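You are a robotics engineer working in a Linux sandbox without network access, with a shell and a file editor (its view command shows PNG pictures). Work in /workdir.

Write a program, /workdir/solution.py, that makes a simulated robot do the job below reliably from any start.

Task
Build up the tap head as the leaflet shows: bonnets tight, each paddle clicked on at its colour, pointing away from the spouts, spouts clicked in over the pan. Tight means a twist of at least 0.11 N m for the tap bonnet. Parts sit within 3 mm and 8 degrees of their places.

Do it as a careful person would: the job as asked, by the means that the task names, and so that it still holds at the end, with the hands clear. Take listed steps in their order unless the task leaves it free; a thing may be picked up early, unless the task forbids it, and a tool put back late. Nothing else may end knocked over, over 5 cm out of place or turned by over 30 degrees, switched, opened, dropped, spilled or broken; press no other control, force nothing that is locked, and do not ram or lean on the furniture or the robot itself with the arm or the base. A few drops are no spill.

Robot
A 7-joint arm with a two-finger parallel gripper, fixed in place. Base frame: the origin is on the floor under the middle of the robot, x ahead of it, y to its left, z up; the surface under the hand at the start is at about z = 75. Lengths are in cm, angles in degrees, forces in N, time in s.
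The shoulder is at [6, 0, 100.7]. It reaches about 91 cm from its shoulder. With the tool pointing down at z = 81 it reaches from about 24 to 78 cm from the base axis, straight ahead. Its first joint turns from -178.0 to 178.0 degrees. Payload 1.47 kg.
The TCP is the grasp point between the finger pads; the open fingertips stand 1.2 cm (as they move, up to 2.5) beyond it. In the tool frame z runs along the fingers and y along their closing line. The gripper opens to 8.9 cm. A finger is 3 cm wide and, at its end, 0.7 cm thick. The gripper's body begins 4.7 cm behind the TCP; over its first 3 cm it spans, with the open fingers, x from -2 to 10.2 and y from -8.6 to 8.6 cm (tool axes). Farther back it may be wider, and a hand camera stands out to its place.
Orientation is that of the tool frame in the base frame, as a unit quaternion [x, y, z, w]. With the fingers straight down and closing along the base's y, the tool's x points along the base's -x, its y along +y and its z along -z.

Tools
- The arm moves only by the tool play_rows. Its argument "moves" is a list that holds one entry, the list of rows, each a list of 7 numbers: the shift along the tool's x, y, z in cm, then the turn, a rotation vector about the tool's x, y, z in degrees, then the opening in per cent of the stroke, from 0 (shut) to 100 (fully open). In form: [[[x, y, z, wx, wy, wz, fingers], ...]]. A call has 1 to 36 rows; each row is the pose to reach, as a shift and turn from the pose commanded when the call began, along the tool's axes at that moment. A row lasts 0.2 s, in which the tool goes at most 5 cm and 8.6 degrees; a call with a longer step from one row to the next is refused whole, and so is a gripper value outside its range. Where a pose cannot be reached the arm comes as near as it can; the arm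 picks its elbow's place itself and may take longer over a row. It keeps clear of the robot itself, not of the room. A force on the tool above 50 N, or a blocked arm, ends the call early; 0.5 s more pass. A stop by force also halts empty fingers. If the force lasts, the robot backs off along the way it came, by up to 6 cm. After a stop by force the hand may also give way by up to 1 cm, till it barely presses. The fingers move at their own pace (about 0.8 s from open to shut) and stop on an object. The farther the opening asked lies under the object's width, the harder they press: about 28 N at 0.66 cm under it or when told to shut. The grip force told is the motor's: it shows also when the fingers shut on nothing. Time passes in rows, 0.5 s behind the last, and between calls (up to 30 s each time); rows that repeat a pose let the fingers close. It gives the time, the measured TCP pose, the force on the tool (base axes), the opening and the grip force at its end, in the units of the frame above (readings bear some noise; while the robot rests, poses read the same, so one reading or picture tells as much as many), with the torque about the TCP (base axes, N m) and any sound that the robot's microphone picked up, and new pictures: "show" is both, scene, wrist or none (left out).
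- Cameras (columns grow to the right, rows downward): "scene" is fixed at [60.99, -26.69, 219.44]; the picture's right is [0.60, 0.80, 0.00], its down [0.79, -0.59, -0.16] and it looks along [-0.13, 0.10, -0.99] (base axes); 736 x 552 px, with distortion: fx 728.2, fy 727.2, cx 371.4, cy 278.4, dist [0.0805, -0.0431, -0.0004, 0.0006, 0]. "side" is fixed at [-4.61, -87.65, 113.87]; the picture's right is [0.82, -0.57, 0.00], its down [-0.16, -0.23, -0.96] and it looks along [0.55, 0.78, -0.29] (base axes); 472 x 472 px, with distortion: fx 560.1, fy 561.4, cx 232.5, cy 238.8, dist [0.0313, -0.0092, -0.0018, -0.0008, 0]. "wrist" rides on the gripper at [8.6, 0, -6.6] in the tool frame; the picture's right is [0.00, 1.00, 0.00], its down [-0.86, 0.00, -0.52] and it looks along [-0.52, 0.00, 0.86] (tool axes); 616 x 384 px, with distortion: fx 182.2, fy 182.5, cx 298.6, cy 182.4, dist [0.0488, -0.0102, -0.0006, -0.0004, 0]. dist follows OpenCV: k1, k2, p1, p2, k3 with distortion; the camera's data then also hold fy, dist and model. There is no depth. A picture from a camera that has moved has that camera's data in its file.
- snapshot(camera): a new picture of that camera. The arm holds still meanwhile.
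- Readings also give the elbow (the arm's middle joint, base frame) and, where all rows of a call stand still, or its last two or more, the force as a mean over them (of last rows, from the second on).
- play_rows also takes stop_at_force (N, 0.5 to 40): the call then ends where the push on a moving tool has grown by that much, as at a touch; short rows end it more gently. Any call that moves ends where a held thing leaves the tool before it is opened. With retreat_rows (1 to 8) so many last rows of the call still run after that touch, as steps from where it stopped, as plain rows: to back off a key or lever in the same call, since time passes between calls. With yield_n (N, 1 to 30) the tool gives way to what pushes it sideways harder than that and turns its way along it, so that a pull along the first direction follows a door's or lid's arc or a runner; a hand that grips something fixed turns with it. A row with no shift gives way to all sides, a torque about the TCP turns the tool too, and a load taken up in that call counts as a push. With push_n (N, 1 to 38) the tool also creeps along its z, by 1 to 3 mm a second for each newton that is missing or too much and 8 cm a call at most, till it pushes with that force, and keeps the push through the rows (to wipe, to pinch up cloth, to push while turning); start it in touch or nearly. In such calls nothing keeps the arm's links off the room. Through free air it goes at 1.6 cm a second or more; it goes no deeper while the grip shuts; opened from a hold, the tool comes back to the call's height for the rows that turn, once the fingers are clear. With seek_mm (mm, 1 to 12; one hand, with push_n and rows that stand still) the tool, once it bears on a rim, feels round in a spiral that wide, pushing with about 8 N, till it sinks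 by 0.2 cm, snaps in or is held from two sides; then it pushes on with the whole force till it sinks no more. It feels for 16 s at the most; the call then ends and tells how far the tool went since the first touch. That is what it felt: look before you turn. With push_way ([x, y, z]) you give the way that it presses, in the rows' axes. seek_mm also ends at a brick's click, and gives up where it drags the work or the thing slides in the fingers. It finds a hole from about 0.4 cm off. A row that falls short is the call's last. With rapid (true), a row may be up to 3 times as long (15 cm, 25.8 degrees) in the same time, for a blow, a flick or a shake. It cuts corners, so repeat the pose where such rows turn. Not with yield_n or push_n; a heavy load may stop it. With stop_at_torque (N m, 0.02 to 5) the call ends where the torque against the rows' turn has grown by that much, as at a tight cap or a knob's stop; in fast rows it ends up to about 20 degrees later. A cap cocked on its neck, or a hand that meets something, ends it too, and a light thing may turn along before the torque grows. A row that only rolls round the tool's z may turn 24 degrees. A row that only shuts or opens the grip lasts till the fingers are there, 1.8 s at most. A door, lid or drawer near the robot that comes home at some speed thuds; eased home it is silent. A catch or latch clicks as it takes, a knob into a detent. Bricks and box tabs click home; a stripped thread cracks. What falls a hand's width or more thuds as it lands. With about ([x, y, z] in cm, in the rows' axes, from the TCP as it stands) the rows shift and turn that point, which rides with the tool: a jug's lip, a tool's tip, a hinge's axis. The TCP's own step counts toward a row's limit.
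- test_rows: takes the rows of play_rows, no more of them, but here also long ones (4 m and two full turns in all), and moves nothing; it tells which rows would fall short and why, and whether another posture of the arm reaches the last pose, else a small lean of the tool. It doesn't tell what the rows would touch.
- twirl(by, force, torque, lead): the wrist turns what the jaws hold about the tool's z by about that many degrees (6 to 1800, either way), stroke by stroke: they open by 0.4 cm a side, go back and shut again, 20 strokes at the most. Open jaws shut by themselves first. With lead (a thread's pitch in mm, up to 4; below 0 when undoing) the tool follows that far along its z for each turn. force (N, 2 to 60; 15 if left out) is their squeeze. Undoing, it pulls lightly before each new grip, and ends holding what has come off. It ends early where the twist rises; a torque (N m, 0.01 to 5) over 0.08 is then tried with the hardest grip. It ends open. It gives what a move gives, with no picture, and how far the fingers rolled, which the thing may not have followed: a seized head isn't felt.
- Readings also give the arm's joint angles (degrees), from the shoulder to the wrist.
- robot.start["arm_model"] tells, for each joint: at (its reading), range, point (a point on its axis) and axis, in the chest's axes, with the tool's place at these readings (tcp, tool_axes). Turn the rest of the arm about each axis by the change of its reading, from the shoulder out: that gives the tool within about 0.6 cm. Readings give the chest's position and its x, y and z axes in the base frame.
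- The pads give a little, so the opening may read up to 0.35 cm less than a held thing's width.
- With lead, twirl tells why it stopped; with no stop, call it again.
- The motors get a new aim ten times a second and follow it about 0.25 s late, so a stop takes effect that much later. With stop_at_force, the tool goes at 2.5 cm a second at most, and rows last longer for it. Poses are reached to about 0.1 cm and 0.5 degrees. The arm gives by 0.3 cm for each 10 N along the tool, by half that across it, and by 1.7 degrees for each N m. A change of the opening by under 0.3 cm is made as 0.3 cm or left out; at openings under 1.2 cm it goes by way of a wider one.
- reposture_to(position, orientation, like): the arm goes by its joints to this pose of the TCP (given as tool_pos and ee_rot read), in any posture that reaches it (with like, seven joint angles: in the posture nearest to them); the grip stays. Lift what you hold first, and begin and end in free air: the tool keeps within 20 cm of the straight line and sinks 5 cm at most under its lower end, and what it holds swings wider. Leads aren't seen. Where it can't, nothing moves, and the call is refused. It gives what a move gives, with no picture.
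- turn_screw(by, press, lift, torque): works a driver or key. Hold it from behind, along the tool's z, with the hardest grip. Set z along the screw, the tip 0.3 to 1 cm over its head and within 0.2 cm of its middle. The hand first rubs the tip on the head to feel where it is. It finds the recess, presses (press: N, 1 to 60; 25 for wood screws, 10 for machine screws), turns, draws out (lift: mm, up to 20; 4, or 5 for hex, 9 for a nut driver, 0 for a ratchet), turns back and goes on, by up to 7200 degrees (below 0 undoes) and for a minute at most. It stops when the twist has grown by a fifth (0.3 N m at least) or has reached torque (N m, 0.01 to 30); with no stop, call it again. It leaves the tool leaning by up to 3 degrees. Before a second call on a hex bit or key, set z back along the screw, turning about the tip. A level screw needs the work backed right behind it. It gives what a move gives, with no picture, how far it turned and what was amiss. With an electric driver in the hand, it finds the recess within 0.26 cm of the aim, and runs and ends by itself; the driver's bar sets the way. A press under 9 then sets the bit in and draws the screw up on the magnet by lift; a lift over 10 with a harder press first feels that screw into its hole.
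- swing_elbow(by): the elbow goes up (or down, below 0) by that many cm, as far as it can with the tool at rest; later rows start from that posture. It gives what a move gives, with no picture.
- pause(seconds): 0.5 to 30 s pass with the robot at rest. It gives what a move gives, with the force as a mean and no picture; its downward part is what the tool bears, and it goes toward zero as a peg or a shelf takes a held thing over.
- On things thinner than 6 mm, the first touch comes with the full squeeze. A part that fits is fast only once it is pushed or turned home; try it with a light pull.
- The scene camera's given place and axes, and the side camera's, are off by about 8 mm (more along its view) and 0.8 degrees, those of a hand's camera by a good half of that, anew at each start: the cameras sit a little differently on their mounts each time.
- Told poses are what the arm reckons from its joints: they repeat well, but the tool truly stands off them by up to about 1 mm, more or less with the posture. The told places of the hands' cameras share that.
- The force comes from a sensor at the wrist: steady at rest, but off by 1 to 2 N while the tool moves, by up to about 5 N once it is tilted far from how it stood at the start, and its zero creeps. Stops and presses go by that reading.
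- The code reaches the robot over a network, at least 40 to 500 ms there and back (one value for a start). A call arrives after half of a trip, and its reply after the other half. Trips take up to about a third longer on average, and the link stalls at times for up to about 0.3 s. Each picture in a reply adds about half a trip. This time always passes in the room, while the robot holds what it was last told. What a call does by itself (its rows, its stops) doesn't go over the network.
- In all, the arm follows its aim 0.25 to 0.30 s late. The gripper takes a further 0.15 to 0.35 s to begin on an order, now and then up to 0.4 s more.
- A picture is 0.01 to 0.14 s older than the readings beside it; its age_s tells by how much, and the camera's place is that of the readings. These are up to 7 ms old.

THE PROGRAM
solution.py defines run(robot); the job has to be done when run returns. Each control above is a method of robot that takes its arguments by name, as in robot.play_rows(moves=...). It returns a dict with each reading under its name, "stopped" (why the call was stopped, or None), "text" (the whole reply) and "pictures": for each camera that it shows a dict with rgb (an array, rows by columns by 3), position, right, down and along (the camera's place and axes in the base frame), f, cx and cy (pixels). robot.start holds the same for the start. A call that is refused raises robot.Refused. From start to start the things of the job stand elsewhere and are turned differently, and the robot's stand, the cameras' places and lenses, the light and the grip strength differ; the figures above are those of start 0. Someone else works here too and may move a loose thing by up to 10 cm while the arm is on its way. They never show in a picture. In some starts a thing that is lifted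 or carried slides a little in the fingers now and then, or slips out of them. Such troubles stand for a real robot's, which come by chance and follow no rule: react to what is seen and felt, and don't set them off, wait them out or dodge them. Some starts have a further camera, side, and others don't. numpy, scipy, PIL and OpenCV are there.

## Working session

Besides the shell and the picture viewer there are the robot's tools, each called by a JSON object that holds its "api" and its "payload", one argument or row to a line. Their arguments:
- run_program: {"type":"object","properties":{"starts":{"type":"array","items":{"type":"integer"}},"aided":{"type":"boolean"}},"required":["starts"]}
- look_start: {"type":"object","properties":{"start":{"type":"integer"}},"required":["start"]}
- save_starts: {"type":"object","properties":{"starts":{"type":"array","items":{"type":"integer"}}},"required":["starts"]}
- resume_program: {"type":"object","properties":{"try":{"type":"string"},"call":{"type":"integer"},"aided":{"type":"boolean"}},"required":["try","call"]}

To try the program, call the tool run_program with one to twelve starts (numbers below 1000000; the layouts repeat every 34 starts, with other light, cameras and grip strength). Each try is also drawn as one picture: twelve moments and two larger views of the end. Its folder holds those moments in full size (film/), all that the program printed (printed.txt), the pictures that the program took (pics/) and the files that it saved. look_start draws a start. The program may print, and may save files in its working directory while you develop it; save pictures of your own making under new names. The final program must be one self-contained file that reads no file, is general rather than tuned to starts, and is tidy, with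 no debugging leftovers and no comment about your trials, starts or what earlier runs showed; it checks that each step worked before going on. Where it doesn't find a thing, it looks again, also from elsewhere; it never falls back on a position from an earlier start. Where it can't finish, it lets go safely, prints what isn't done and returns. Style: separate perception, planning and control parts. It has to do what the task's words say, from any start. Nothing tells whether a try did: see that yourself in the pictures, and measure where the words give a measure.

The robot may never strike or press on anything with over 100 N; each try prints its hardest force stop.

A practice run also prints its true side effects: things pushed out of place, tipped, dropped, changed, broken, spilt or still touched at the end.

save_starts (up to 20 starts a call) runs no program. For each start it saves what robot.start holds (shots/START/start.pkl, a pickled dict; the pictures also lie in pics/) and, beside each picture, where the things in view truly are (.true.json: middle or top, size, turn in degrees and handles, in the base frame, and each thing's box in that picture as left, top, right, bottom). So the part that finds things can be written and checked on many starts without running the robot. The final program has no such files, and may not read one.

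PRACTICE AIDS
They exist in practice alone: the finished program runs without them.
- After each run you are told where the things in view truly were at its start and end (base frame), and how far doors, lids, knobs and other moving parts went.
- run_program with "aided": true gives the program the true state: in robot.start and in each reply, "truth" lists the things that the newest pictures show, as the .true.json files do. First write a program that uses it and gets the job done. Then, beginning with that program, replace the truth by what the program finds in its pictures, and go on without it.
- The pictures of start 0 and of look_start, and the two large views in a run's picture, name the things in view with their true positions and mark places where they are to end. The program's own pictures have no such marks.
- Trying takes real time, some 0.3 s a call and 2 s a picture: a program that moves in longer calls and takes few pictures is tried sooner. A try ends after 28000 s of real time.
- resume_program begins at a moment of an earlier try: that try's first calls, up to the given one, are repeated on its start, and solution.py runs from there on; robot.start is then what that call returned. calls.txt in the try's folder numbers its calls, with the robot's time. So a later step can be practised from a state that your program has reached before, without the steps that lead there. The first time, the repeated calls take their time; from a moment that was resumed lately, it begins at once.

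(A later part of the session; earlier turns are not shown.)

```bash
cd /workdir && cat src/33_stray* src/35_check* src/50_kin* src/70_arm*
```

```text
# =============================================================================
# Perception: a part that has been dropped, by what it changes in pictures that are taken again
# =============================================================================

UNSURE = 0.25                                    # what a pixel counts for where a change would not show


def change_map(old, new, level, explained):
    """From 0 to 1, how much each pixel differs between two pictures from one place, but for some solids."""
    rows, columns = new.rgb.shape[:2]
    pixels = np.stack(np.meshgrid(np.linspace(0, columns - 1, columns // 4), np.linspace(0, rows - 1, rows // 4)), -1)
    moves = old.project(new.on_level(pixels, level)).reshape(pixels.shape) - pixels
    pixels = np.stack(np.meshgrid(np.arange(columns), np.arange(rows)), -1) + cv2.resize(moves, (columns, rows))
    before, after = (np.log(cv2.GaussianBlur(rgb, (0, 0), 0.8) + 0.15 * new.map("level"))
                     for rgb in (lookup(old.rgb, pixels), new.rgb))
    shade = cv2.medianBlur(np.clip(128 + 100 * (after - before), 0, 255).astype(np.uint8), 61)
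    after = after - (shade.astype(np.float32) - 128) / 100
    near = np.ones((3, 3), np.uint8)
    outside = np.maximum(after - cv2.dilate(before, near), cv2.erode(before, near) - after).max(-1)
    change = cv2.morphologyEx(ramp(outside, 0.05, 0.2), cv2.MORPH_CLOSE, disc(5))
    shown = (new.map("open") * lookup(old.map("open"), pixels) > 0.99) & (new.paint(explained, 2) == 0)
    return np.where(shown, change, UNSURE).astype(np.float32)


def likely_poses(kind, views, changes, around, things):
    """(cover, pose), the best first, in which a part near some place would cover what has changed in all views."""
    def cover(points, blur):
        return np.mean([view.sample(cv2.GaussianBlur(change, (0, 0), blur), points, UNSURE)
                        for view, change in zip(views, changes)], 0)

    def scores(middles, turns, blur):
        points = middles[:, None] + np.einsum("nij,kj->nki", turns.as_matrix(), body)
        gaps = points[..., 2] - lookup(floors, (points - places[0, 0])[..., 1::-1] / 0.4, BENCH_Z)
        sunk, afloat = np.clip(-gaps - 0.2, 0, 1), np.clip(gaps.min(1) - 0.5, 0, 2)
        return (cover(points, blur) - sunk).mean(1) - 0.15 * sunk.max(1) - 0.05 * afloat

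    rng = np.random.default_rng(0)
    body = skin(kind.solids, 0.4)
    middle = body.mean(0)
    body = rng.choice(body - middle, 60)
    places = plane_grid(Pose.flat(*around), 24, 24, 0.4)
    places[..., 2] = floors = floor_height(places, things).astype(np.float32)
    cells = np.vstack([places.reshape(-1, 3) + height * UP for height in (0.5, 1.3, 2.1, 3.0, 4.0)])
    odds = cover(cells, 1.5) ** 8 * np.exp(-np.linalg.norm((cells - around)[:, :2], axis=1) / 8) + 1e-12
    tilts = Rotation.from_rotvec(rng.normal(0, 2.0 if kind.falls else 0.15, (12000, 3)))
    turns = tilts * Rotation.from_rotvec(rng.uniform(0, 2 * np.pi, (len(tilts), 1)) * UP)
    middles = rng.choice(cells, len(turns), p=odds / odds.sum()) - turns.apply(rng.choice(body, len(turns)))
    best = np.argsort(-scores(middles, turns, 4.0))[:120]
    spin = 1 / np.linalg.norm(body, axis=1).max()
    for size in np.geomspace(1.0, 0.08, 14):
        best = np.repeat(best, 30)
        steps = rng.normal(0, size, (2, len(best), 3)) * (np.arange(len(best)) % 30 > 0)[:, None]
        middles, turns = middles[best] + 0.5 * steps[0], Rotation.from_rotvec(spin * steps[1]) * turns[best]
        worth = scores(middles, turns, 1 + 3 * size)
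        best = worth.reshape(-1, 30).argmax(1) + np.arange(0, len(worth), 30)
    return [(float(worth[k]), Pose(middles[k] - turns[k].apply(middle), turns[k].as_matrix()))
            for k in sorted(best, key=lambda k: -worth[k])]


def lodged(thing, things):
    """A part lowered and tilted till it rests on what is under it. What stands much higher is rather beside it."""
    own, pose = skin(thing.kind.solids, 0.9), thing.pose
    for most in (0.3, 0.2, 0.05):
        points = pose.at(own)
        middle = points.mean(0)
        rises = floor_height(points, things, {other.kind for other in things}, 0.2) - points[:, 2]
        rises = np.where(rises > 1.3, BENCH_Z - points[:, 2], rises)
        levers = np.c_[np.ones(len(own)), np.cross(points - middle, UP)[:, :2]]
        rise, *tilt = linprog([1, 0, 0], -levers, -rises, bounds=[(None, None)] + [(-most, most)] * 2).x
        spin = turn(np.degrees([*tilt, 0]))
        pose = Pose(middle + rise * UP + spin @ (pose.p - middle), spin @ pose.R)
    return pose


def fit_stray(thing, views, things, shift):
    """A part that may lie in any way, fitted to some views. A pose in which it would rest gets the benefit of the doubt."""
    kind, others = thing.kind, [other for other in things if other is not thing]
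    free, resting = replace(thing), replace(thing)
    free.pose, free.support = fit_outline(kind, thing.pose, views, in_space(thing, shift), 3)
    if kind in (PAN, GRILLE):
        free.pose, _ = fit_outline(kind, free.pose, views, [(3.0 * free.pose.R[:, 1], np.zeros(3))])
        free.pose, free.support = fit_outline(kind, free.pose, views, in_space(free, shift), 3)
    resting.pose = free.pose
    for size in (1.0, 0.3):
        resting.pose = lodged(resting, others)
        resting.pose, resting.support = fit_outline(kind, resting.pose, views, on_bench(kind, False, 0.5 * size, 8 * size))
    free.support *= 0.9
    best = max(free, resting, key=lambda stray: stray.support)
    if kind.round:
        best.pose = best.pose @ Pose.flat(0, 0, 0, heading(best.pose.R[2]) - 90)
    return best


def find_dropped(part, views, changes, things):
    """A part that fell from where it was last known to be, as it most likely lies now."""
    def worth(thing):
        points = skin(thing.solids, 0.5)
        cover = np.mean([view.sample(change, points, UNSURE) for view, change in zip(views, changes)])
        return thing.support + 0.5 * cover + hub_clue(thing, views)

    points = skin(part.solids, 1.0)
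    guesses = [part.pose.raised((floor_height(points, things) - points[:, 2]).max())]
    marks = np.vstack(part.kind.solids)[::3] * ([0, 0, 1] if part.kind.round else 1)
    for cover, pose in likely_poses(part.kind, views, changes, part.middle, things):
        if cover > 0.45 and all(np.abs(pose.at(marks) - other.at(marks)).max() > 0.7 for other in guesses):
            guesses.append(pose)
    return max((fit_stray(replace(part, pose=pose, witnesses=views), views, things, 0.5) for pose in guesses[:12]), key=worth)

# =============================================================================
# Perception: whether a part is at its place on the head
# =============================================================================

def rim(half_x, half_y, z):
    """Points along the four sides of a rectangle, as many on each."""
    along = np.linspace(-0.8, 0.8, 12)
    return np.array([point for t in along for side in (-1, 1)
                     for point in ([side * half_x, t * half_y, z], [t * half_x, side * half_y, z])])


SLOTS = [(side, k * 1.16) for side in (-1, 1) for k in range(-9, 10) if k]
SHADING = {                                      # points that are lighter than their partners when seen from above
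    PAN: (rim(2.62, 11.82, 2.0), rim(2.42, 11.6, 2.0)),
    GRILLE: (np.array([[side * x, y + dy, 1.8] for side, y in SLOTS for x, dy in ((2.0, 0), (1.6, 0.45), (1.6, -0.45))]),
             np.array([[side * x, y + dy, 1.8] for side, y in SLOTS for x, dy in ((1.7, 0), (1.6, 0.13), (1.6, -0.13))])),
}


def match_shading(thing, view, reach):
    """The pan or the grille at the pose, within some reach, at which its shading shows best."""
    light = np.log(view.map("light") + 0.1 * view.map("level"))

    def score(pose):
        lighter, darker = (view.sample(light, pose.at(points)) for points in SHADING[thing.kind])
        return float(np.tanh((lighter - darker) / 0.3).mean())

    pose = thing.pose
    for size in (reach, reach / 4):
        steps = np.linspace(-size, size, 7)
        pose = max((pose @ Pose.flat(x, y, 0, 3 * yaw) for x, y, yaw in product(steps, steps, steps[::3])), key=score)
    return replace(thing, pose=pose, support=score(pose))


def stem_stands(plunger, view):
    """Whether a view from above shows the light tip of a plunger's stem over the middle of its valve."""
    light = cv2.GaussianBlur(view.map("light"), (0, 0), 1.0) / view.map("level")
    tips = plane_grid(plunger.pose.raised(4.6), 0.3, 0.3, 0.05).reshape(-1, 1, 3)
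    tip, around = (view.sample(light, tips + ring(radius, 0, 12)) for radius in (0.12, 0.42))
    return (tip.mean(1) - np.median(around, 1)).max() > 0.72


def plunger_under(spring):
    return Thing(PLUNGER, spring.pose.raised(PLUNGER_Z - SPRING_Z))


def fitted_part(part, view):
    """The part as a view from above shows it at or close by its place, or None."""
    def light(radius):
        return np.median(view.sample(view.map("light"), part.pose.at(ring(radius, 0.3))))

    if part.kind in (PLUNGER, SPRING):
        plunger = part if part.kind is PLUNGER else plunger_under(part)
        cup = plunger.pose.at(np.vstack([ring(radius, 1.0) for radius in (0.5, 0.6, 0.7)]))
        cup_shows = (view.sample(view.map("tint"), cup)[:, 1] > 0.25).mean() > 0.52
        return part if stem_stands(plunger, view) and cup_shows == (part.kind is PLUNGER) else None
    if part.kind is BONNET:
        return part if light(0.78) > 0.75 * light(1.05) else None
    if part.kind in SHADING:
        seen = match_shading(part, view, 0.55)
    else:
        seen = replace(part)
        seen.pose, seen.support = fit_outline(part.kind, part.pose, [view], [(np.zeros(3), 20 * UP)])
    print("  fitted", part.name, round(seen.support, 2), part.pose.local(seen.pose.p).round(2), round(wrap(seen.pose.yaw - part.pose.yaw), 1))  # DEV
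    near = np.abs(part.pose.local(seen.pose.p)).max() < 0.53
    return seen if near and seen.support > {PAN: 0.72, GRILLE: 0.4, PADDLE: 0.5, SPOUT: 0.27}[part.kind] else None


# =============================================================================
# Planning: the arm's reach and its paths
# =============================================================================

class Kinematics:
    """The arm as robot.start describes it, taken with its elbow up."""
    MOST_ROLL = 168.0                            # of the last joint, at a pose where there is work to do

    def __init__(self, start):
        model = start["arm_model"]
        chest = Pose(np.array(start["chest position"], float), np.array(start["chest axes"], float).T)
        self.zero = np.array(model["at"], float)
        self.limits = np.array(model["range"], float)
        self.points = chest.at(model["point"])
        self.axes = np.array(model["axis"], float) @ chest.R.T
        self.tool = chest @ Pose(np.array(model["tcp"], float), np.array(model["tool_axes"], float).T)
        self.shoulder = self.points[0]

    def forward(self, angles):
        """The tool's pose, and each joint's point and axis."""
        moved = Pose(np.zeros(3), np.eye(3))
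        points, axes = [], []
        for point, axis, change in zip(self.points, self.axes, angles - self.zero):
            points.append(moved.at(point))
            axes.append(moved.R @ axis)
            rotation = turn(axis * change)
            moved = moved @ Pose(point - rotation @ point, rotation)
        return moved @ self.tool, np.array(points), np.array(axes)

    def polar(self, pose):
        """[radius, azimuth, height, lean x, lean y, twist] of a tool pose, seen from the shoulder."""
        offset = pose.p - self.shoulder
        azimuth = heading(offset)
        R = about_z(-azimuth) @ pose.R
        across = np.cross(-UP, R[:, 2])
        lean = np.degrees(np.arctan2(np.linalg.norm(across), -R[2, 2])) * across / (np.linalg.norm(across) + 1e-12)
        twist = heading((turn(-lean) @ R @ TOOL_DOWN)[:, 0]) % 360
        return np.array([np.hypot(*offset[:2]), azimuth, pose.p[2], lean[0], lean[1], twist])

    def from_polar(self, values):
        radius, azimuth, z, lean_x, lean_y, twist = values
        swing = about_z(azimuth)
        return Pose(np.r_[(self.shoulder + radius * swing[:, 0])[:2], z],
                    swing @ turn([lean_x, lean_y, 0.0]) @ tool_axes(twist))

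    def solve(self, pose):
        """Joint angles for a pose, clear of the joints' ends and of full stretch, or None. The last joint may be anywhere."""
        radius, azimuth, *_, twist = self.polar(pose)
        angles = np.array([azimuth, radius - 35.0, 0.0, 190.0 - 1.6 * radius, 0.0, 55.0, 180.0 - twist])
        freedom = np.array([1.0, 1.0, 0.2, 1.0, 1.0, 1.0, 1.0])
        margin = np.array([7.0, 7.0, 7.0, 1.0, 7.0, 7.0, -np.inf])
        for _ in range(25):
            tool, points, axes = self.forward(angles)
            error = np.r_[pose.p - tool.p, 20 * np.radians(turn_vector(pose.R @ tool.R.T))]
            if np.linalg.norm(error) < 0.1:
                inside = (angles > self.limits[:, 0] + margin) & (angles < self.limits[:, 1] - margin)
                return angles if inside.all() and angles[3] > 38 and abs(angles[4]) < 100 and angles[5] > 18 else None
            jacobian = np.hstack([np.cross(axes, tool.p - points), 20 * axes]).T * freedom
            step = np.degrees(jacobian.T @ np.linalg.solve(jacobian @ jacobian.T + 0.5 * np.eye(6), error))
            angles = angles + freedom * step * min(1.0, 25 / np.abs(step).max())
        return None

    def may_reach(self, pose):
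        """A quick first test: how far from the shoulder the wrist would have to be."""
        return np.linalg.norm(pose.at([0, 0, -24.7]) - self.shoulder) < 76.0

    def reaches(self, pose):
        angles = self.solve(pose)
        return angles is not None and abs(angles[6]) < self.MOST_ROLL

    def drawn_in(self, pose):
        """A pose brought toward the robot by as much as keeps the arm from full stretch."""
        inward = unit((self.shoulder - pose.p) * [1, 1, 0])
        poses = (pose.shifted(shift * inward) for shift in range(0, 20))
        return next((nearer for nearer in poses if self.solve(nearer) is not None), pose)

    def within(self, pose, inner, outer):
        """A pose brought to between two distances from the robot; there the tool needs no lean."""
        values = self.polar(pose)
        if not inner <= values[0] <= outer:
            values[0] = np.clip(values[0], inner, outer)
            values[3:5] *= 0.5
        return self.from_polar(values)

    def sweep(self, stations, wrist):
        """Poses along arcs round the shoulder, through some stations, that keep the wrist within its range."""
        values = [self.polar(pose) for pose in stations]
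        values[0][5] += 360 * round((180 - wrist - values[0][5]) / 360)
        for k in range(1, len(values) // 2):
            values[k][5] = values[0][5] + wrap(values[k][5] - values[0][5])
        poses = []
        for a, b in zip(values, values[1:]):
            b[1] = a[1] + wrap(b[1] - a[1])
            size = np.abs(b - a) @ [1 / 2, max(a[0], b[0]) / 110, 1 / 2, 1 / 3, 1 / 3, 1 / 3]
            count = int(size + 0.999)
            poses += [self.from_polar(a + (b - a) * k / count) for k in range(1, count + 1)]
        return poses or stations[-1:]


def line(start, goal, step=2.0):
    """Poses along a straight move."""
    shift, spin = goal.p - start.p, turn_vector(goal.R @ start.R.T)
    count = int(max(np.linalg.norm(shift) / step, np.linalg.norm(spin) / 3.0) + 0.999)
    return [Pose(start.p + shift * k / count, turn(spin * k / count) @ start.R) for k in range(1, count + 1)]


def cornered(*legs):
    """One path of several legs; the pose between two legs is given twice, so that it is met."""
    return [pose for leg in legs for pose in leg + leg[-1:]][:-1]


# =============================================================================
# Control: the arm
# =============================================================================

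class Arm:
    """Turns poses in the base frame into calls of the robot, and keeps track of what it was told."""

    def __init__(self, robot):
        self.robot = robot
        self.reading = robot.start
        self.kinematics = Kinematics(robot.start)
        self.aim = told_tool(robot.start)
        self.grip = FULL_OPENING
        self.mounts = [self.aim.inverse() @ told_camera(robot.start["pictures"]["wrist"])]
        self.rig = Rig(self.mounts[0])
        self.sounds = []

    @property
    def pose(self):
        return told_tool(self.reading)

    @property
    def opening(self):
        return self.reading["opening"]

    @property
    def wrist(self):
        return self.reading["joint angles"][6]

    @property
    def tangled(self):
        """Whether the posture has wandered far from the one with the elbow on top."""
        first, second, third = self.reading["joint angles"][:3]
        return abs(third) > 70 or second < -70 or abs(wrap(first - self.kinematics.polar(self.pose)[1])) > 80

    @property
    def gripping(self):
        """Whether something keeps the jaws from closing as far as they were told."""
        return self.opening > self.grip + 0.15

    def call(self, control, **arguments):
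        """Any control that gives readings. True if it ran to its end."""
        try:
            self.reading = getattr(self.robot, control)(**arguments)
        except self.robot.Refused as refusal:
            raise Trouble(f"{control} was refused: {refusal}") from None
        self.aim = self.pose
        self.sounds += [text for text in self.reading["text"].splitlines() if text.startswith("heard")]
        return not self.reading["stopped"]

    def look(self):
        """A picture. Its told place is steadier than the readings, so the aim is taken from it."""
        view = View(self.robot.snapshot(camera="wrist")["pictures"]["wrist"], self.opening, self.rig)
        self.mounts.append(self.pose.inverse() @ view.told)
        self.rig.mount = Pose(np.median([mount.p for mount in self.mounts], 0),
                              Rotation.from_matrix([mount.R for mount in self.mounts]).mean().as_matrix())
        self.aim = view.tool
        return view

    def row(self, pose):
        relative = self.aim.inverse() @ pose
        return np.r_[relative.p, turn_vector(relative.R), np.clip(100 * self.grip / FULL_OPENING, 0, 100)]

    def play(self, poses, **options):
        """One call of play_rows. True if it ran to its end."""
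        whole = self.call("play_rows", moves=[[self.row(pose).tolist() for pose in poses]], **options)
        if whole and not {"push_n", "yield_n"} & set(options):
            self.aim = poses[-1]
        return whole

    def follow(self, poses, speed=4.6):
        """Runs through a path in free air in few calls; a pose given twice is a corner to be met."""
        path = list(poses)
        while path:
            if len(path) > 6:
                self.raise_elbow()
            rows, last = [], np.zeros(6)
            while path and len(rows) < 35 and np.linalg.norm(last[3:]) < 150:
                pose = path.pop(0)
                while path and path[0] is not pose and (not rows or rows[-1] is not pose):
                    step = self.row(path[0])[:6] - last
                    if np.linalg.norm(step[:3]) > speed or np.linalg.norm(step[3:]) > 8.0:
                        break
                    pose = path.pop(0)
                rows.append(pose)
                last = self.row(pose)[:6]
            if not self.play(rows + rows[-1:] * (not path)):
                raise Trouble("the arm was stopped: " + str(self.reading["stopped"]))
            off = self.aim.inverse() @ self.pose
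            if np.linalg.norm(off.p) > 0.3 or np.linalg.norm(turn_vector(off.R)) > 0.8:
                self.aim = self.pose
                if np.linalg.norm(off.p) > 1.5 or np.linalg.norm(turn_vector(off.R)) > 5:
                    raise Trouble("the arm fell short of a pose")

    def move(self, goal, speed=4.6):
        self.follow(line(self.aim, goal, min(speed, 2.0) / 1.01), speed)

    def fly(self, goal, height):
        """Up to a height that clears everything, round to the goal and down to it."""
        start, above = (self.kinematics.drawn_in(pose.at_height(max(height, pose.p[2]))) for pose in (self.aim, goal))
        self.follow(cornered(line(self.aim, start), self.kinematics.sweep([start, above], self.wrist), line(above, goal)))

    def feel(self, goal, step=0.15, force=3.0):
        """Creeps to a pose. True if it met something on the way."""
        poses = line(self.aim, goal, step)
        return not all(self.play(poses[k:k + 36], stop_at_force=force) for k in range(0, len(poses), 36))

    def spiral_in(self, goal, radius):
        """Closes in on a pose in level circles, unless something resists."""
        turns = [goal.shifted(about_z(45 * k)[:, 0] * radius * min(1.0, 2 - k / 8)) for k in range(16 if radius else 0)]
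        if not self.play(turns + [goal] * 2, stop_at_force=7):
            self.feel(goal)

    def load(self):
        """How hard the tool is pulled down while it rests."""
        aim = self.aim
        self.call("pause", seconds=1.0)
        self.aim = aim
        return -self.reading.get("mean force", self.reading["ft_force"])[2]

        self.grip = float(np.clip(opening, 0.0, FULL_OPENING))
        self.play([self.aim] * 3)

    def press(self, force, rows=4, **options):
        """Pushes straight down with a force."""
        self.play([self.aim] * rows, push_n=force, push_way=(self.aim.R.T @ -UP).tolist(), **options)

    def ease_off(self):
        """Takes a push back while giving way sideways, so that the arm has no spring left in it."""
        self.press(1, rows=10, yield_n=2)

    def roll(self, angle, step, **options):
        """Turns the tool round its own axis. Gives how far it got."""
        before, count = self.wrist, int(np.ceil(abs(angle) / step))
        rows = [[0, 0, 0, 0, 0, angle * k / count, self.row(self.aim)[6]] for k in range(1, count + 1)]
        start = self.pose
        self.call("play_rows", moves=[rows], **options)
        turned = heading((start.inverse() @ self.pose).R[:, 0])
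        return turned + 360 * round((self.wrist - before - turned) / 360)

    def twirl(self, angle, lead, torque):
        """Screws what lies between the jaws, and leaves them open. Gives how far the fingers rolled."""
        self.call("twirl", by=angle, force=20, torque=torque, lead=lead)
        self.grip = self.opening
        return self.reading.get("fingers rolled", angle)

    def raise_elbow(self):
        """Brings the elbow back on top once it has wandered, so that no joint nears its end."""
        if abs(self.reading["joint angles"][2]) > 40:
            aim = self.aim
            self.call("swing_elbow", by=25)
            self.aim = aim

    def reposture(self, goal):
        """Goes by the joints to a pose high in the air, in the posture that the plans count on."""
        angles = self.kinematics.solve(goal)
        self.call("reposture_to", position=goal.p.tolist(), orientation=Rotation.from_matrix(goal.R).as_quat().tolist(),
                  like=angles.tolist())
```

```bash
cd /workdir && cat src/55_plan*
```

```text
# =============================================================================
# Planning: free space, grasps and routes
# =============================================================================

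def skin(solids, spacing):
    """Points spread over the surface of some convex solids."""
    points = []
    for solid in solids:
        lattice = box(*(np.linspace(a, b, 2 + int((b - a) / spacing)) for a, b in zip(solid.min(0), solid.max(0))))
        faces = ConvexHull(solid).equations
        depth = (lattice @ faces[:, :3].T + faces[:, 3]).max(1)
        points += [solid, lattice[(depth < 1e-6) & (depth > -0.4 * spacing)]]
    return np.vstack(points)


@lru_cache(maxsize=None)
def hand_points(opening):
    """Points on the fingers, and on the rest of the hand, in the tool frame."""
    solids = finger_solids(opening)
    return skin(solids[0:3] + solids[4:7], 0.6), skin([solids[3], solids[7]] + HAND_BODY, 1.5)


class Space(Grid):
    """How high things stand on the bench, and how far points stay from them."""
    MARGINS = np.array([0.0, 0.2, 0.4, 0.8, 1.4, 2.2])
    COLUMN = 12.0                                # radius kept free round the robot's own column

    def __init__(self, stock, shoulder, without):
        super().__init__(stock.head)
        self.shoulder = shoulder
        self.heights = np.zeros(self.SHAPE, np.float32)
        solids = [solid for thing in stock.things if thing is not without for solid in thing.solids]
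        for solid in sorted(solids, key=lambda solid: solid[:, 2].max()):
            hull = cv2.convexHull(np.round(self.cells(solid) * 16).astype(np.int32))
            cv2.fillConvexPoly(self.heights, hull, float(solid[:, 2].max() - self.frame.p[2]), shift=4)
        own = self.cover(without.solids if without else [], 1.2)
        self.heights = np.maximum(self.heights, stock.unknown * ~own)
        self.grown = [cv2.dilate(self.heights, disc(2 * round(margin / self.STEP) + 1)) for margin in self.MARGINS]

    def room(self, points, floor=-np.inf, coarse=True):
        """How far the nearest of some points stays from all that rises over a floor."""
        cells = np.round(self.cells(points)).astype(int)
        index = tuple(np.clip(cells[..., 1 - k], 0, self.SHAPE[k] - 1) for k in (0, 1))
        room = np.full(points.shape[:-1], -1.0)
        for margin, grown in list(zip(self.MARGINS, self.grown))[3 * coarse:]:
            tops = grown[index] + self.frame.p[2]
            room = np.maximum(room, np.minimum(np.where(tops > floor + 0.1, points[..., 2] - tops, 9.0), margin + 0.1))
        column = np.linalg.norm((points - self.shoulder)[..., :2], axis=-1) - self.COLUMN
        return np.minimum(room, np.where(points[..., 2] < self.shoulder[2] - 8, column, 9.0)).min(-1)

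    def free_spots(self):
        """Places on the bench, inside the station, with nothing near."""
        free = cv2.distanceTransform((self.heights < 0.2).astype(np.uint8), cv2.DIST_L2, 5) * self.STEP
        spots = [self.frame.at([x, y, 0]) for x in np.arange(-16, 14, 2.0) for y in np.arange(-36, 37, 2.0)]
        return [(spot, float(lookup(free, self.cells(spot[None]))[0])) for spot in spots
                if 36 < np.linalg.norm((spot - self.shoulder)[:2]) < 62]


@dataclass(frozen=True)
class Hold:
    """A way to take a part, told in the level frame that it rests in."""
    width: float                                 # between the pads
    squeeze: float                               # how far under its width the jaws are sent
    edge: tuple                                  # best and greatest height at which the pads' edge meets it
    yaws: tuple                                  # headings of the tool
    pitches: tuple
    offsets: tuple = (0.0,)                      # of the part from the middle of the pads
    at: tuple = (0, 0, 0)                        # the point of the part that it is taken at
    slack: tuple = (0,)                          # turns that the closing jaws may give it
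    gaps: tuple = (1.6, 0.7)                     # how much wider than the part the jaws are on the way down
    tip_to: float = None                         # the pitch at which it is set down, if the hand is to tip it over


ALL_ROUND = tuple(range(0, 360, 10))
LEANS = (0, 12, -12, 24, 36, 48)
OFF_MIDDLE = (0.0, 0.5, -0.5, 0.9, -0.9)


def paddle_tipping(*yaws):
    return [Hold(5.83, 0.7, (0.12, 0.45), yaws, (0, -8, 8), (-0.6, -0.3), at=(1.83, 0, 0.95), tip_to=62)]


def spout_lying(side):
    """By its leg, to stand it up; or anywhere along its length, to lay it down elsewhere."""
    return [Hold(1.0, 1.0, (0.12, 0.45), (90 * side,), (-20, -14, -26), (1.5,), at=(0, 0, 5.3), tip_to=70),
            Hold(1.0, 1.0, (0.12, 0.33), (-90 * side,), (62, 52, 42), (-1.5,), at=(0, 0, 3.6), tip_to=-28),
            Hold(1.3, 1.3, (0.12, 0.45), (90, 270), (0, 15, -15), at=(0, 0, 4.6))] \
        + [Hold(1.45, 1.45, (0.12, 0.45), (90 - side * a, 270 - side * a), (0, 15, -15),
                at=(2.85 * np.cos(np.radians(a)) - 3, 0, 4.9 + 2.85 * np.sin(np.radians(a)))) for a in (45, 90, 135)]


HOLDS = {                                        # for each rest; only the very first hold serves to fit the part
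    PAN: [[Hold(5.6, 1.3, (1.0, 1.4), (90, 270), (0, 10, -10)),
           Hold(5.6, 1.3, (1.65, 1.65), (90, 270), (0,), gaps=(0.6,))]],
    GRILLE: [[Hold(0.6, 0.6, (1.9, 2.4), (0, 180), (0, 10, -10, 20, -20)),
              Hold(4.7, 0.7, (0.5, 1.2), (90, 270), (0, 10, -10))]],
    PLUNGER: [[Hold(0.6, 0.6, (2.6, 3.2), ALL_ROUND, LEANS, OFF_MIDDLE)],
              [Hold(0.6, 0.6, (0.08, 0.15), (90,), (-16, -10, -22), (1.5,), at=(0, 0, 4.1), tip_to=70),
               Hold(1.6, 0.5, (0.15, 0.6), (90, 270), LEANS, OFF_MIDDLE + (1.3, -1.3), at=(0, 0, 0.5)),
               Hold(0.6, 0.6, (0.1, 0.36), (90, 270), LEANS, (0.0, 1.4, -1.4), at=(0, 0, 2.8)),
               Hold(4.65, 0.6, (0.1, 0.35), (0, 180), LEANS, (0.0, 1.2, -1.2), at=(0, 0, 2.3))]],
    SPRING: [[Hold(1.4, 0.7, (0.7, 1.1), ALL_ROUND, LEANS, OFF_MIDDLE + (1.15, -1.15))],
             [Hold(1.4, 0.7, (0.12, 0.45), (90, 270), (0,), (-1.0, -0.6), at=(0, 0, 0.75), tip_to=62),
              Hold(1.4, 0.7, (0.12, 0.55), (90, 270), LEANS, OFF_MIDDLE + (1.3, -1.3), at=(0, 0, 0.75)),
              Hold(1.5, 0.7, (0.3, 1.05), (0, 180), LEANS, OFF_MIDDLE + (1.2, -1.2), at=(0, 0, 0.75)),
              Hold(1.95, 0.9, (0.2, 0.8), (20, 45, 70, 110, 135, 160, 200, 225, 250, 290, 315, 340), LEANS, OFF_MIDDLE,
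                   at=(0, 0, 0.75))]],
    BONNET: [[Hold(3.14, 1.3, (0.4, 1.1), ALL_ROUND, LEANS, OFF_MIDDLE)]],
    PADDLE: [[Hold(2.16, 1.3, (0.3, 1.0), (180, 173, 187, 0, 7, -7), LEANS + (-24,), OFF_MIDDLE),
              Hold(1.6, 0.7, (0.2, 0.7), (0, 180), LEANS + (-24,), OFF_MIDDLE, at=(3.2, 0, 0)),
              Hold(5.83, 0.7, (0.15, 0.55), (90, 270), LEANS, OFF_MIDDLE, at=(1.83, 0, 0)),
              Hold(2.16, 0.7, (0.3, 1.0), (20, -20, 160, 200, 35, -35, 145, 215), LEANS, OFF_MIDDLE)]]
    + [tipping + [Hold(width, 0.7, (0.3, 1.0), (0, 180), LEANS, OFF_MIDDLE, at=(0, 0, 0.95))]
       for tipping, width in ((paddle_tipping(90), 1.9), (paddle_tipping(270), 1.9), (paddle_tipping(90, 270), 2.16))],
    SPOUT: [[Hold(1.0, 1.0, (4.9, 4.9), (180,), (0,), (1.0,), slack=(0, 8, -8, 16, -16))], spout_lying(1), spout_lying(-1)],
}


@dataclass(frozen=True)
class Grasp:
    tool: Pose                                   # the tool in the part's frame, once it is held
    opening: float                               # on the way down to it
    cost: float
    rest: np.ndarray                             # how the part is turned when set down from this grasp
    hold: Hold
    slack: float
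    fits: bool                                   # good enough to fit the part with

    def on(self, pose):
        """Where the tool goes to take a part at a pose."""
        return Pose(pose.p, about_z(self.slack) @ pose.R) @ self.tool

    def levelled(self, pose, flat):
        """For a part that leans: the tool meets it at the same point, but turned as if it lay flat."""
        tool = pose.inverse() @ (flat @ self.tool).shifted(pose.at(self.hold.at) - flat.at(self.hold.at))
        return replace(self, tool=tool, rest=self.rest @ self.tool.R @ tool.R.T, slack=0.0, fits=False)


def pinch(yaw, pitch, offset, tips, width):
    """The tool round the vertical through the origin, with the lowest corner of its pads at a height."""
    R = tool_axes(yaw, pitch)
    end = np.array([offset, 0.0, fingertip_reach(width)])
    lowest = np.array([-1.5 * np.sign(pitch), 0.0, end[2]])
    return Pose(np.r_[-(R @ end)[:2], tips - (R @ lowest)[2]], R)


def pad_rise(pitch, offset):
    """How much higher than their lowest corner the pads meet a part."""
    return (1.5 + offset * np.sign(pitch)) * abs(np.sin(np.radians(pitch)))


@lru_cache(maxsize=None)
def all_grasps(kind, rest):
    """The grasps that the holds of a part allow in one of its rests."""
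    lying, grasps = kind.rests[rest], []
    for rank, hold in enumerate(HOLDS[kind][rest]):
        best, highest = hold.edge
        for yaw, pitch, offset, slack in product(hold.yaws, hold.pitches, hold.offsets, hold.slack):
            rise = pad_rise(pitch, offset)
            skew = 0 if kind.round else abs(wrap(4 * yaw)) / 4
            cost = 4 * rank + abs(pitch - hold.pitches[0]) / 15 + abs(offset - hold.offsets[0]) + (abs(slack) + skew) / 15
            low = max(best - 0.4 * rise, min(best, 0.15))
            if low + rise > highest:
                continue
            for tips in (low, highest - rise) if highest - rise > low + 0.2 else (low,):
                tool = lying.inverse() @ pinch(yaw, pitch, offset, tips, hold.width).shifted(lying.at(hold.at) * [1, 1, 0])
                left = tool_axes(yaw, hold.tip_to or pitch) @ tool.R.T
                grasps += [Grasp(tool, hold.width + gap, cost + 3 * (tips - low) + (1.6 - gap) / 2, left, hold, slack,
                                 fits=rest == rank == 0) for gap in hold.gaps]
    return grasps


def grasps_of(thing):
    """All grasps of a part as it lies. One that leans on something is not tipped before it has been laid flat."""
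    grasps, flat = all_grasps(thing.kind, thing.rest), thing.settled(BENCH_Z).pose
    if flat.R[2] @ thing.pose.R[2] > np.cos(np.radians(8)):
        return grasps
    plain = [grasp for grasp in grasps if grasp.hold.tip_to is None]
    return [grasp.levelled(thing.pose, flat) for grasp in plain] + [replace(grasp, cost=grasp.cost + 3) for grasp in plain]


class Planner:
    """Plans for the bench as it is known, leaving out the part in question."""

    def __init__(self, kinematics, stock, without=None):
        self.kin, self.stock = kinematics, stock
        self.space = Space(stock, kinematics.shoulder, without)

    def strain(self, pose, opening, floor):
        """What a tool pose costs for want of room; infinite where the hand would touch something."""
        fingers, body = hand_points(round(opening, 1))
        body_room = self.space.room(pose.at(body))
        finger_room = self.space.room(pose.at(fingers), floor, coarse=False)
        if body_room < 0.3 or finger_room < 0.04:
            return np.inf
        return 4 * max(0.9 - finger_room, 0) + 0.6 * (2.3 - body_room) ** 2 + (self.kin.polar(pose)[5] / 180 - 1) ** 2

    def reaches(self, *poses, roll=Kinematics.MOST_ROLL):
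        """Whether the arm gets to some poses with its wrist clear of things."""
        for pose in poses:
            angles = self.kin.solve(pose)
            if angles is None or abs(angles[6]) > roll \
                    or self.space.room(self.kin.forward(angles)[1][4] + ring(6.0, -6.0)) < 0.5:
                return False
        return True

    def grasps(self, thing):
        """The grasps of a part that have room and are in reach, the best first."""
        options = grasps_of(thing)
        queue = [(grasp.cost, False, k) for k, grasp in enumerate(options)]
        heapq.heapify(queue)
        while queue:
            cost, weighed, k = heapq.heappop(queue)
            pose = options[k].on(thing.pose)
            if weighed:
                if self.reaches(pose, hover_over(thing, pose)):
                    yield options[k]
            elif self.kin.may_reach(pose):
                width = options[k].hold.width
                tips = pose.at(face(1.5, width / 2, fingertip_reach(width)))[:, 2].min()
                floor = tips + 0.3 if thing.witnesses else min(thing.bottom, tips - 0.1)
                strain = self.strain(pose, options[k].opening, floor)
                if np.isfinite(strain):
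                    heapq.heappush(queue, (cost + strain, True, k))

    def best_goal(self, grasp, goals, lift):
        """Of some (cost, pose) for a held part, the best that the hand can bring it down to, or None."""
        ranked = [(cost + self.strain(pose @ grasp.tool, grasp.hold.width + 0.8, np.inf), pose) for cost, pose in goals]
        for cost, pose in sorted(ranked, key=lambda entry: entry[0]):
            if np.isfinite(cost) and self.reaches(pose @ grasp.tool, (pose @ grasp.tool).raised(lift)):
                return pose
        return None

    def to_place(self, thing, place):
        """(grasp, the part's pose at its place) for fitting it in one go, or None."""
        turns = range(0, 360, 15) if thing.kind.round else (0, 180) if thing.kind in (PAN, GRILLE) else (0,)
        goals = [(0.0, place @ Pose.flat(0, 0, 0, yaw)) for yaw in turns]
        for grasp in islice(self.grasps(thing), 30 if thing.upright else 0):
            goal = grasp.fits and self.best_goal(grasp, goals, 6.0)
            if goal:
                return grasp, goal
        return None

    def to_free_spot(self, thing):
        """(grasp, the part's pose elsewhere) for setting it down where it is easier to take, or None."""
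        plans = ((grasp, self.free_goal(thing, grasp)) for grasp in islice(self.grasps(thing), 8))
        return next((plan for plan in plans if plan[1]), None)

    def free_goal(self, thing, grasp):
        """A pose in which a held part can be set down, or None."""
        places = self.rack_holes() if thing.kind is SPOUT and grasp.rest[2, 2] > 0.5 else self.bench_spots(thing, grasp)
        return next(filter(None, (self.best_goal(grasp, goals, 6.0) for goals in islice(places, 20))), None)

    def bench_spots(self, thing, grasp):
        """For one free spot after another, the best first, the (cost, pose) in which a held part has room there."""
        points = skin(thing.kind.solids, 1.0) @ grasp.rest.T
        foot = -points[:, 2].min() * UP
        spots = [(np.linalg.norm(spot - thing.pose.p) / 25 + max(8 - free, 0), spot)
                 for spot, free in self.space.free_spots() if free > 3 and np.linalg.norm((spot - thing.pose.p)[:2]) > 3]
        for _, spot in sorted(spots, key=lambda entry: entry[0])[::3]:
            spins = {yaw: about_z(heading(spot - self.kin.shoulder) + yaw) for yaw in range(-180, 180, 20)}
            goals = [(0 if thing.kind.round else abs(yaw) / 60, Pose(spot + foot, spin @ grasp.rest))
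                     for yaw, spin in spins.items() if self.space.room(spot + foot + points @ spin.T, spot[2]) > 1.4]
            if goals:
                yield goals

    def rack_holes(self):
        """For each hole of the rack, the (cost, pose) in which a spout has room there and can be taken again."""
        arch = np.vstack(SPOUT_SOLIDS[3:])
        for rack, hole in product(self.stock.racks, RACK_HOLES):
            poses = [rack.pose @ Pose.flat(0, hole, RACK_FLOOR, yaw) for yaw in range(0, 360, 15)]
            yield [(0.0, pose) for pose in poses
                   if self.space.room(pose.at(arch)) > 0.8 and any(self.grasps(Thing(SPOUT, pose)))]

    def lookout(self, points, height, axes, mount, shun=()):
        """A tool pose with the hand camera some height over some points, turned as near to some axes as can be.

        It keeps away from the camera places that are to be shunned, and from those with something in the way.
        """
        middle = points.mean(0)
        outward = unit((middle - self.kin.shoulder) * [1, 1, 0])
        turned = [axes] + [tool_axes(heading(outward) + 180 + yaw, pitch)
                           for pitch in (5, 20, 40) for yaw in (0, 25, -25, 50, -50, 90, -90, 130, -130)]
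        places = []
        for (back, side), rise in product(((0, 0), (3, 0), (-3, 0), (0, 3), (0, -3), (6, 0), (-6, 0), (5, 5), (5, -5),
                                           (10, 0), (15, 0)), (0, 3, 7)):
            place = middle + (height + rise) * UP - back * outward + side * np.cross(UP, outward)
            hidden = self.space.room(np.linspace(middle, place, 25)[8:], coarse=False) < 0.6
            known = sum(np.linalg.norm(place - other) < 2.5 for other in shun)
            places.append((np.hypot(back, side) / 2 + rise / 4 + 3 * hidden + 4 * known, place))
        options = [(cost + np.linalg.norm(turn_vector(R @ axes.T)) / 90, Pose(place - R @ mount.p, R))
                   for R in turned for cost, place in places]
        for _, pose in sorted(options, key=lambda entry: entry[0]):
            x, y, z = (pose @ mount).local(points).T
            if (np.abs(x) < 1.2 * z).all() and (y > -0.85 * z).all() and (y < 0.3 * z).all() \
                    and self.kin.may_reach(pose) and self.roomy(pose) and self.reaches(pose):
                return pose
        raise Trouble("no pose to look from")

    def clear(self, poses, openings, load=(), tight=()):
        """Whether the hand, at some openings and with the points of its load, keeps well off all things.

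        Right over some tight poses less room will do.
        """
        hands = [hand_points(round(opening, 1)) for opening in openings]
        points = np.vstack([fingers[::3] for fingers, _ in hands] + [hands[-1][1], *load])
        for pose in poses:
            aside = min([np.abs(pose.at(points[::20]) - end.at(points[::20]))[:, :2].max() for end in tight], default=99)
            if self.space.room(pose.at(points), coarse=aside > 3) < min(1.45, 0.25 + 0.2 * aside):
                return False
        return True

    def roomy(self, pose):
        """Whether the hand keeps well off all things at a pose, however wide its jaws are."""
        return self.clear([pose], [0.0, 4.0, FULL_OPENING])

    def route(self, start, goal, wrist, opening, load=()):
        """A path that goes up as far as needed, sweeps round the robot and comes straight down."""
        for tight, height, (inner, outer) in product(((), (start, goal)), (0, 10, 13, 17, 22, 28, 34),
                                                     ((0, 99), (34, 64), (40, 52))):
            ends = [pose.at_height(max(pose.p[2], BENCH_Z + height)) for pose in (start, goal)]
            vias = [self.kin.within(pose, inner, outer) for pose in ends]
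            for first, last in ((ends[0], ends[1]), (start, ends[1]), (ends[0], goal), (start, goal)):
                sweep = self.kin.sweep([first, *vias, last], wrist)
                if self.clear(sweep[::-1], [opening], load, tight) and self.reaches(first, *sweep[::-4], roll=np.inf):
                    return cornered(line(start, first), sweep, line(last, goal))
        raise Trouble("no free way for the arm")


def hover_over(thing, grasp_pose):
    """The pose above a grasp from which the hand camera sees the part beyond the fingertips."""
    tips = grasp_pose.at([0, 0, 2.5])[2]
    return grasp_pose.raised(thing.top + 4.0 - tips)
```

```bash
cd /workdir && sed -n 1,340p src/80_job.py
```

```text
# =============================================================================
# Control: looking round
# =============================================================================

class Scout:
    """Moves the hand camera about to find the tap head and all that lies round it."""
    SHIFTS = ((0, 0), (-4, 8), (3, -8), (-7, -4), (6, 4))       # each survey looks from other places than the last

    def __init__(self, arm):
        self.arm, self.kin, self.rig = arm, arm.kinematics, arm.rig
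        self.head = None
        self.close_views = []
        self.shifts = cycle(self.SHIFTS)

    def viewpoint(self, camera_place, pitch):
        """A reachable tool pose that has the hand camera at a place, or as near it as can be."""
        outward = unit((camera_place - self.kin.shoulder) * [1, 1, 0])
        for shift in (0, -3, 3, -6, 6, -10, 10, -15, 15, -20, 20, -26, -34):
            for lean in (pitch, pitch - 12, pitch + 12, pitch - 24):
                R = tool_axes(heading(outward) + 180, lean)
                pose = Pose(camera_place + shift * outward - R @ self.rig.mount.p, R)
                if self.kin.polar(pose)[0] > 27 and self.kin.reaches(pose):
                    return pose
        raise Trouble("no pose to look from")

    def home(self, azimuth):
        return self.kin.from_polar([42.0, azimuth, BENCH_Z + 34, 0.0, 0.0, 180.0])

    def untangle(self):
        """Brings the arm back into the posture that the plans count on, by way of the free air over the bench."""
        home = self.home(heading(self.head.pose.p - self.kin.shoulder))
        with suppress(Trouble):
            self.arm.fly(home, BENCH_Z + 27)
        if self.arm.pose.p[2] > BENCH_Z + 24:
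            self.arm.reposture(home)

    def locate_head(self):
        self.head = find_head(self.arm.look(), self.kin.shoulder)
        facing = heading((self.head.pose if self.head else self.arm.pose).p - self.kin.shoulder)
        self.arm.reposture(self.home(facing))
        for azimuth in (facing, 0, 40, -40, 80, -80, 20, -20, 60, -60):
            if self.head and self.calibrate():
                return self.head
            place = self.kin.shoulder + about_z(azimuth)[:, 0] * 50
            self.arm.fly(self.viewpoint(np.r_[place[:2], BENCH_Z + 36], 25), BENCH_Z + 26)
            self.head = find_head(self.arm.look(), self.kin.shoulder)
        raise Trouble("the tap head was not found")

    def calibrate(self):
        """Looks at the head from all round, which fixes its place and the camera's mount."""
        views = []
        for yaw, pitch, distance in ((180, 20, 24), (60, 0, 21), (100, 25, 19), (140, -15, 22), (180, 0, 19),
                                     (220, -15, 22), (260, 25, 19), (300, 0, 21)):
            R = tool_axes(self.head.pose.yaw + yaw, pitch)
            camera = self.head.pose.at([-4.0, -1.4, DECK_Z]) - distance * (R @ self.rig.mount.R[:, 2])
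            pose = Pose(camera - R @ self.rig.mount.p, R)
            if not self.kin.reaches(pose):
                continue
            self.arm.fly(pose, BENCH_Z + (14 if views else 26))
            views.append(self.arm.look())
            if len(views) == 1:
                self.head = find_head(views[0], self.kin.shoulder)
                if not self.head:
                    return False
        if len(views) < 5 or calibrate(views, self.head, self.rig) > 0.6:
            return False
        learn_colours(views, self.head, self.rig)
        self.close_views = views
        return True

    def survey(self):
        """Pictures of the whole station; the first time, those of the calibration come with them."""
        views, self.close_views = self.close_views, []
        side = 1 if self.head.pose.local(self.arm.aim.p)[1] > 0 else -1
        dx, dy = next(self.shifts)
        self.arm.grip = FULL_OPENING
        for x, pitch, ys in ((min(3 + dx, 4), 25, (42, 21, 0, -21, -42)), (-16 + dx, 10, (-42, -21, 0, 21, 42))):
            for y in ys:
                if self.arm.tangled:
                    self.untangle()
                camera = self.head.pose.at([x, side * np.clip(y + dy, -45, 45), 27])
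                self.arm.fly(self.viewpoint(camera, pitch), BENCH_Z + 17)
                views.append(self.arm.look())
        if self.arm.tangled:
            self.untangle()
        return views


# =============================================================================
# Control: taking, inserting and setting down
# =============================================================================

class Handler:
    """Takes parts from the bench and brings them to where they go."""
    LEAST_SUPPORT = {PAN: 0.3, GRILLE: 0.25, PLUNGER: 0.28, SPRING: 0.16, BONNET: 0.36, PADDLE: 0.48, SPOUT: 0.26}

    def __init__(self, arm, stock):
        self.arm, self.kin, self.stock = arm, arm.kinematics, stock
        self.part = self.grasp = None
        self.vain_looks = []                     # where the camera was when a part did not show
        self.retaken = []                        # the album's views that have been taken again

    def planner(self, without=None):
        return Planner(self.kin, self.stock, without)

    def holding(self):
        return self.part is not None and self.arm.gripping

    def travel(self, goal, opening=None):
        """Goes to a pose. Jaws that are to be narrower there close before, those to be wider open after."""
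        load = [skin(replace(self.part, pose=self.grasp.tool.inverse()).solids, 1.5)] if self.part else []
        if opening and opening < self.arm.grip:
            self.arm.set_grip(opening)
        self.arm.follow(self.planner().route(self.arm.aim, goal, self.arm.wrist, self.arm.opening, load))
        if opening and opening > self.arm.grip:
            self.arm.set_grip(opening)

    def look_down(self, points, height, axes=None):
        """A picture from some height right over some points."""
        axes = tool_axes(heading(points.mean(0) - self.kin.shoulder) + 180, 15) if axes is None else axes
        self.travel(self.planner().lookout(points, height, axes, self.arm.rig.mount, self.vain_looks), FULL_OPENING)
        view = self.arm.look()
        self.stock.remember([view])
        return view

    def look_at(self, thing, axes=None):
        """A close picture of a thing from above; a long one lies across it."""
        if thing.kind in (PAN, GRILLE):
            away = abs(wrap(thing.pose.yaw - heading(thing.pose.p - self.kin.shoulder))) < 90
            axes = tool_axes(thing.pose.yaw + 180 * away, 15)
        corners = np.vstack(thing.solids)
        points = box(*zip(corners.min(0)[:2], corners.max(0)[:2]), (thing.top,)) if thing.kind.round else corners
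        return self.look_down(points, thing.top + 12 - points[:, 2].mean(), axes)

    def search_springs(self, area, half_x, half_y):
        """The springs on a patch round a pose, by a close look."""
        return self.stock.check_springs(self.look_down(area.at(face(half_x, half_y, 1.5)), 13), area, half_x, half_y)

    def trace(self, part):
        """Looks for a dropped part by taking earlier pictures of the place again."""
        views, changes = [], []
        for old, things in self.stock.pictures_of(part, self.retaken, self.planner().roomy):
            self.retaken.append(old)
            with suppress(Trouble):
                self.travel(old.tool, FULL_OPENING)
                views.append(self.arm.look())
                changes.append(change_map(old, views[-1], BENCH_Z + 2, self.stock.changes_since(things)))
        found = find_dropped(part, views, changes, self.stock.things) if len(views) > 1 else None
        DEV_dump(self, part, views, changes, found)  # DEV
        if found and found.support > self.LEAST_SUPPORT[part.kind]:
            self.stock.missing.remove(part)
            self.stock.loose.append(found)

    def confirm(self, thing, views, shift):
        before = thing.pose
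        support = self.stock.refit(thing, views, shift)
        print("  seen", thing.name, round(support, 2), (thing.pose.p - before.p).round(2)[:2], thing.pose.p.round(2))  # DEV
        if support < self.LEAST_SUPPORT[thing.kind]:
            self.stock.doubt(thing)
            self.vain_looks.append(views[-1].told.p)
            raise Trouble(f"the {thing.name} is not where it was")

    def inspect(self, thing):
        """Makes sure of a loose part and its pose by a close look. Gives the picture."""
        grasp = next(self.planner(thing).grasps(thing), None)
        view = self.look_at(thing, grasp and grasp.on(thing.pose).R)
        self.confirm(thing, [view], 0.8)
        return view

    def take(self, thing, grasp, first_view):
        self.travel(hover_over(thing, grasp.on(thing.pose)), grasp.opening)
        self.confirm(thing, [first_view, self.arm.look()], 0.3)
        racked = thing.kind is SPOUT and thing.upright
        bare_load = self.arm.load() if racked else None
        pose = grasp.on(thing.pose)
        if self.arm.feel(pose, 0.3, 4.0) and self.short_of(pose) > (0.55 if thing.witnesses else 0.25):
            self.stock.doubt(thing)
            raise Trouble(f"the fingers met something beside the {thing.name}")
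        self.arm.set_grip(grasp.hold.width - grasp.hold.squeeze)
        if self.arm.gripping and self.arm.reading["grip_force"] < 12:
            self.arm.set_grip(self.arm.grip - 0.6)
        print("  took", thing.name, thing.rest, self.arm.opening, self.arm.reading["grip_force"], self.kin.polar(pose).round())  # DEV
        if not self.arm.gripping or abs(self.arm.opening - grasp.hold.width + 0.15) > 0.5 \
                or thing.kind is PAN and support_of(thing, self.arm.look()) < 0.2:
            self.stock.doubt(thing)
            raise Trouble(f"the {thing.name} was not gripped well")
        if racked:
            self.draw_from_rack(pose @ grasp.tool.inverse(), grasp, bare_load)
        else:
            self.arm.move(self.arm.aim.raised(2.0), 0.7)
        self.stock.loose.remove(thing)
        self.part, self.grasp = replace(thing, taken_after=len(self.stock.album), witnesses=[]), grasp
        self.arm.move(self.arm.aim.raised(3.5))

    def draw_from_rack(self, spout, grasp, bare_load):
        """Stands a gripped spout straight in its hole, so that it does not bind, and draws it out."""
        straight = Pose.flat(*(spout.at(0.9 * UP) - 0.9 * UP), spout.yaw) @ grasp.tool
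        self.arm.move(straight)
        self.arm.spiral_in(straight, 0.1)
        self.arm.move(straight.raised(2.6), 0.3)
        load = self.arm.load() - bare_load
        print("  load", round(load, 2))  # DEV
        if load > 0.95:
            self.arm.feel(straight)
            raise Trouble("the rack came up with the spout")

    def carry(self, pose, height):
        """Brings the held part to some height over a pose. Gives the tool's pose for when it is there."""
        seat = pose @ self.grasp.tool
        self.travel(seat.raised(height))
        self.arm.look()
        if not self.holding():
            raise Trouble(f"the {self.part.name} slipped from the fingers")
        return seat

    def short_of(self, seat):
        return self.arm.pose.p[2] - seat.p[2]

    def insert(self, seat, snug, loose, beyond=0.8):
        """Lowers the held part to its seat, and feels round for the way in where it meets a rim.

        It is in when it gets within `snug` of the seat. As it may have slid along the pads, it is also in when it
        gets within `loose` and no deeper, and the way in is also sought a little to either side.
        """
        above, along_pads = seat.at_height(self.arm.aim.p[2]), unit(np.cross(seat.R[:, 1], UP))
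        for aside in (0.0, 0.55, -0.55):
            self.arm.move(self.arm.aim.at_height(above.p[2]), 1.0)
            self.arm.move(above.shifted(aside * along_pads))
            for _ in range(3):
                touched = self.arm.feel(self.arm.aim.at_height(seat.p[2] - beyond))
                before = self.short_of(seat)
                print("  down", touched, round(before, 2))  # DEV
                if before > snug and self.holding():
                    self.arm.press(5, seek_mm=4)
                    print("  seek", (self.arm.pose.p - seat.p).round(2), str(self.arm.reading["stopped"])[:70])  # DEV
                if not self.holding():
                    raise Trouble(f"the {self.part.name} slipped from the fingers")
                stuck = before - self.short_of(seat) < 0.15
                if self.short_of(seat) < (loose if stuck else snug):
                    return
                if stuck:
                    break
        raise Trouble(f"the {self.part.name} does not go in")

    def nip(self, pose, opening, closed, height=4.0):
        """Comes down round something that stays where it is, and closes the jaws on it."""
        self.travel(pose.raised(height), opening)
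        self.arm.look()
        self.arm.move(pose.raised(height))
        self.arm.feel(pose, 0.3, 4.0)
        self.arm.set_grip(closed)

    def let_go(self, gap=0.8):
        """Opens the jaws a little and rises till the hand is clear; a finger in a spout's arch is drawn out first."""
        hooked = self.part and self.part.kind is SPOUT and abs(self.grasp.tool.R[0, 1]) > 0.5
        self.arm.set_grip(self.arm.opening + gap)
        self.part = self.grasp = None
        if hooked:
            self.arm.move(self.arm.aim @ Pose.flat(0, 0, -3.0), 1.0)
        self.rise()

    def rise(self):
        planner, path = self.planner(), []
        for height in range(1, 17):
            pose = self.arm.aim.raised(height)
            path += line(path[-1] if path else self.arm.aim, self.kin.drawn_in(pose) if height > 5 else pose)
            if height > 2 and planner.roomy(path[-1]):
                break
        self.arm.follow(path, 2.1)

    def set_down(self, pose):
        """Puts the held part on the bench, or a spout in the rack. Gives it as it should then lie."""
        seat = self.carry(pose, 3.0)
        thing = replace(self.part, pose=pose, support=1.0)
        if thing.kind is SPOUT and thing.upright:
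            self.insert(seat, 0.4, 1.0)
        else:
            self.arm.feel(seat.raised(-0.8), 0.15, 2.5)
            thing = thing.settled(BENCH_Z)
        self.stock.loose.append(thing)
        self.let_go()
        if thing.kind is SPOUT and not thing.upright:
            thing.witnesses = [self.arm.look()]
        return thing

    def move_aside(self, thing, view):
        plan = self.planner(thing).to_free_spot(thing)
        if not plan:
            self.stock.doubt(thing)
            raise Trouble(f"the {thing.name} cannot be got at")
        self.take(thing, plan[0], view)
        return self.set_down(plan[1])

    def free_the_hand(self):
        """Sets down what the hand holds, if anything, and leaves it open and clear of all things."""
        if self.holding():
            self.rise()
            self.set_down(self.planner().free_goal(self.part, self.grasp) or self.part.pose)
            return
        if self.part:
            self.stock.missing.append(replace(self.part, pose=self.arm.pose @ self.grasp.tool.inverse()))
        self.let_go()


# =============================================================================
# Control: the job
# =============================================================================

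class Job:
    TRIES = 7                                    # for each step

    def __init__(self, robot):
        self.arm = Arm(robot)
        self.scout = Scout(self.arm)
        self.head = self.stock = self.hands = None
        self.clicked = []
        self.failures = 0                        # of the step in hand

    # ---- finding and fetching ----

    def begin(self):
        self.head = self.scout.locate_head()
        self.stock = Stock(self.head, [Thing(TAP_HEAD, self.head.pose)])
        self.hands = Handler(self.arm, self.stock)
        self.look_round()

    def look_round(self):
        self.stock.update(self.scout.survey())

    def choose(self, part):
        """The likeliest of the loose things that may serve as a part."""
        things = [thing for thing in self.stock.loose if thing.kind is part.kind and thing.colour == part.colour
                  and self.stock.beyond_tape(thing.pose) < 4 + 2 * self.failures]
        if part.kind is SPRING and all(self.stock.doubts(thing) for thing in things):
            things = self.comb_for_springs() or things
        if not things:
            raise Trouble(f"no {part.name} is in sight")
        return max(things, key=self.stock.promise)

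    def comb_for_springs(self):
```

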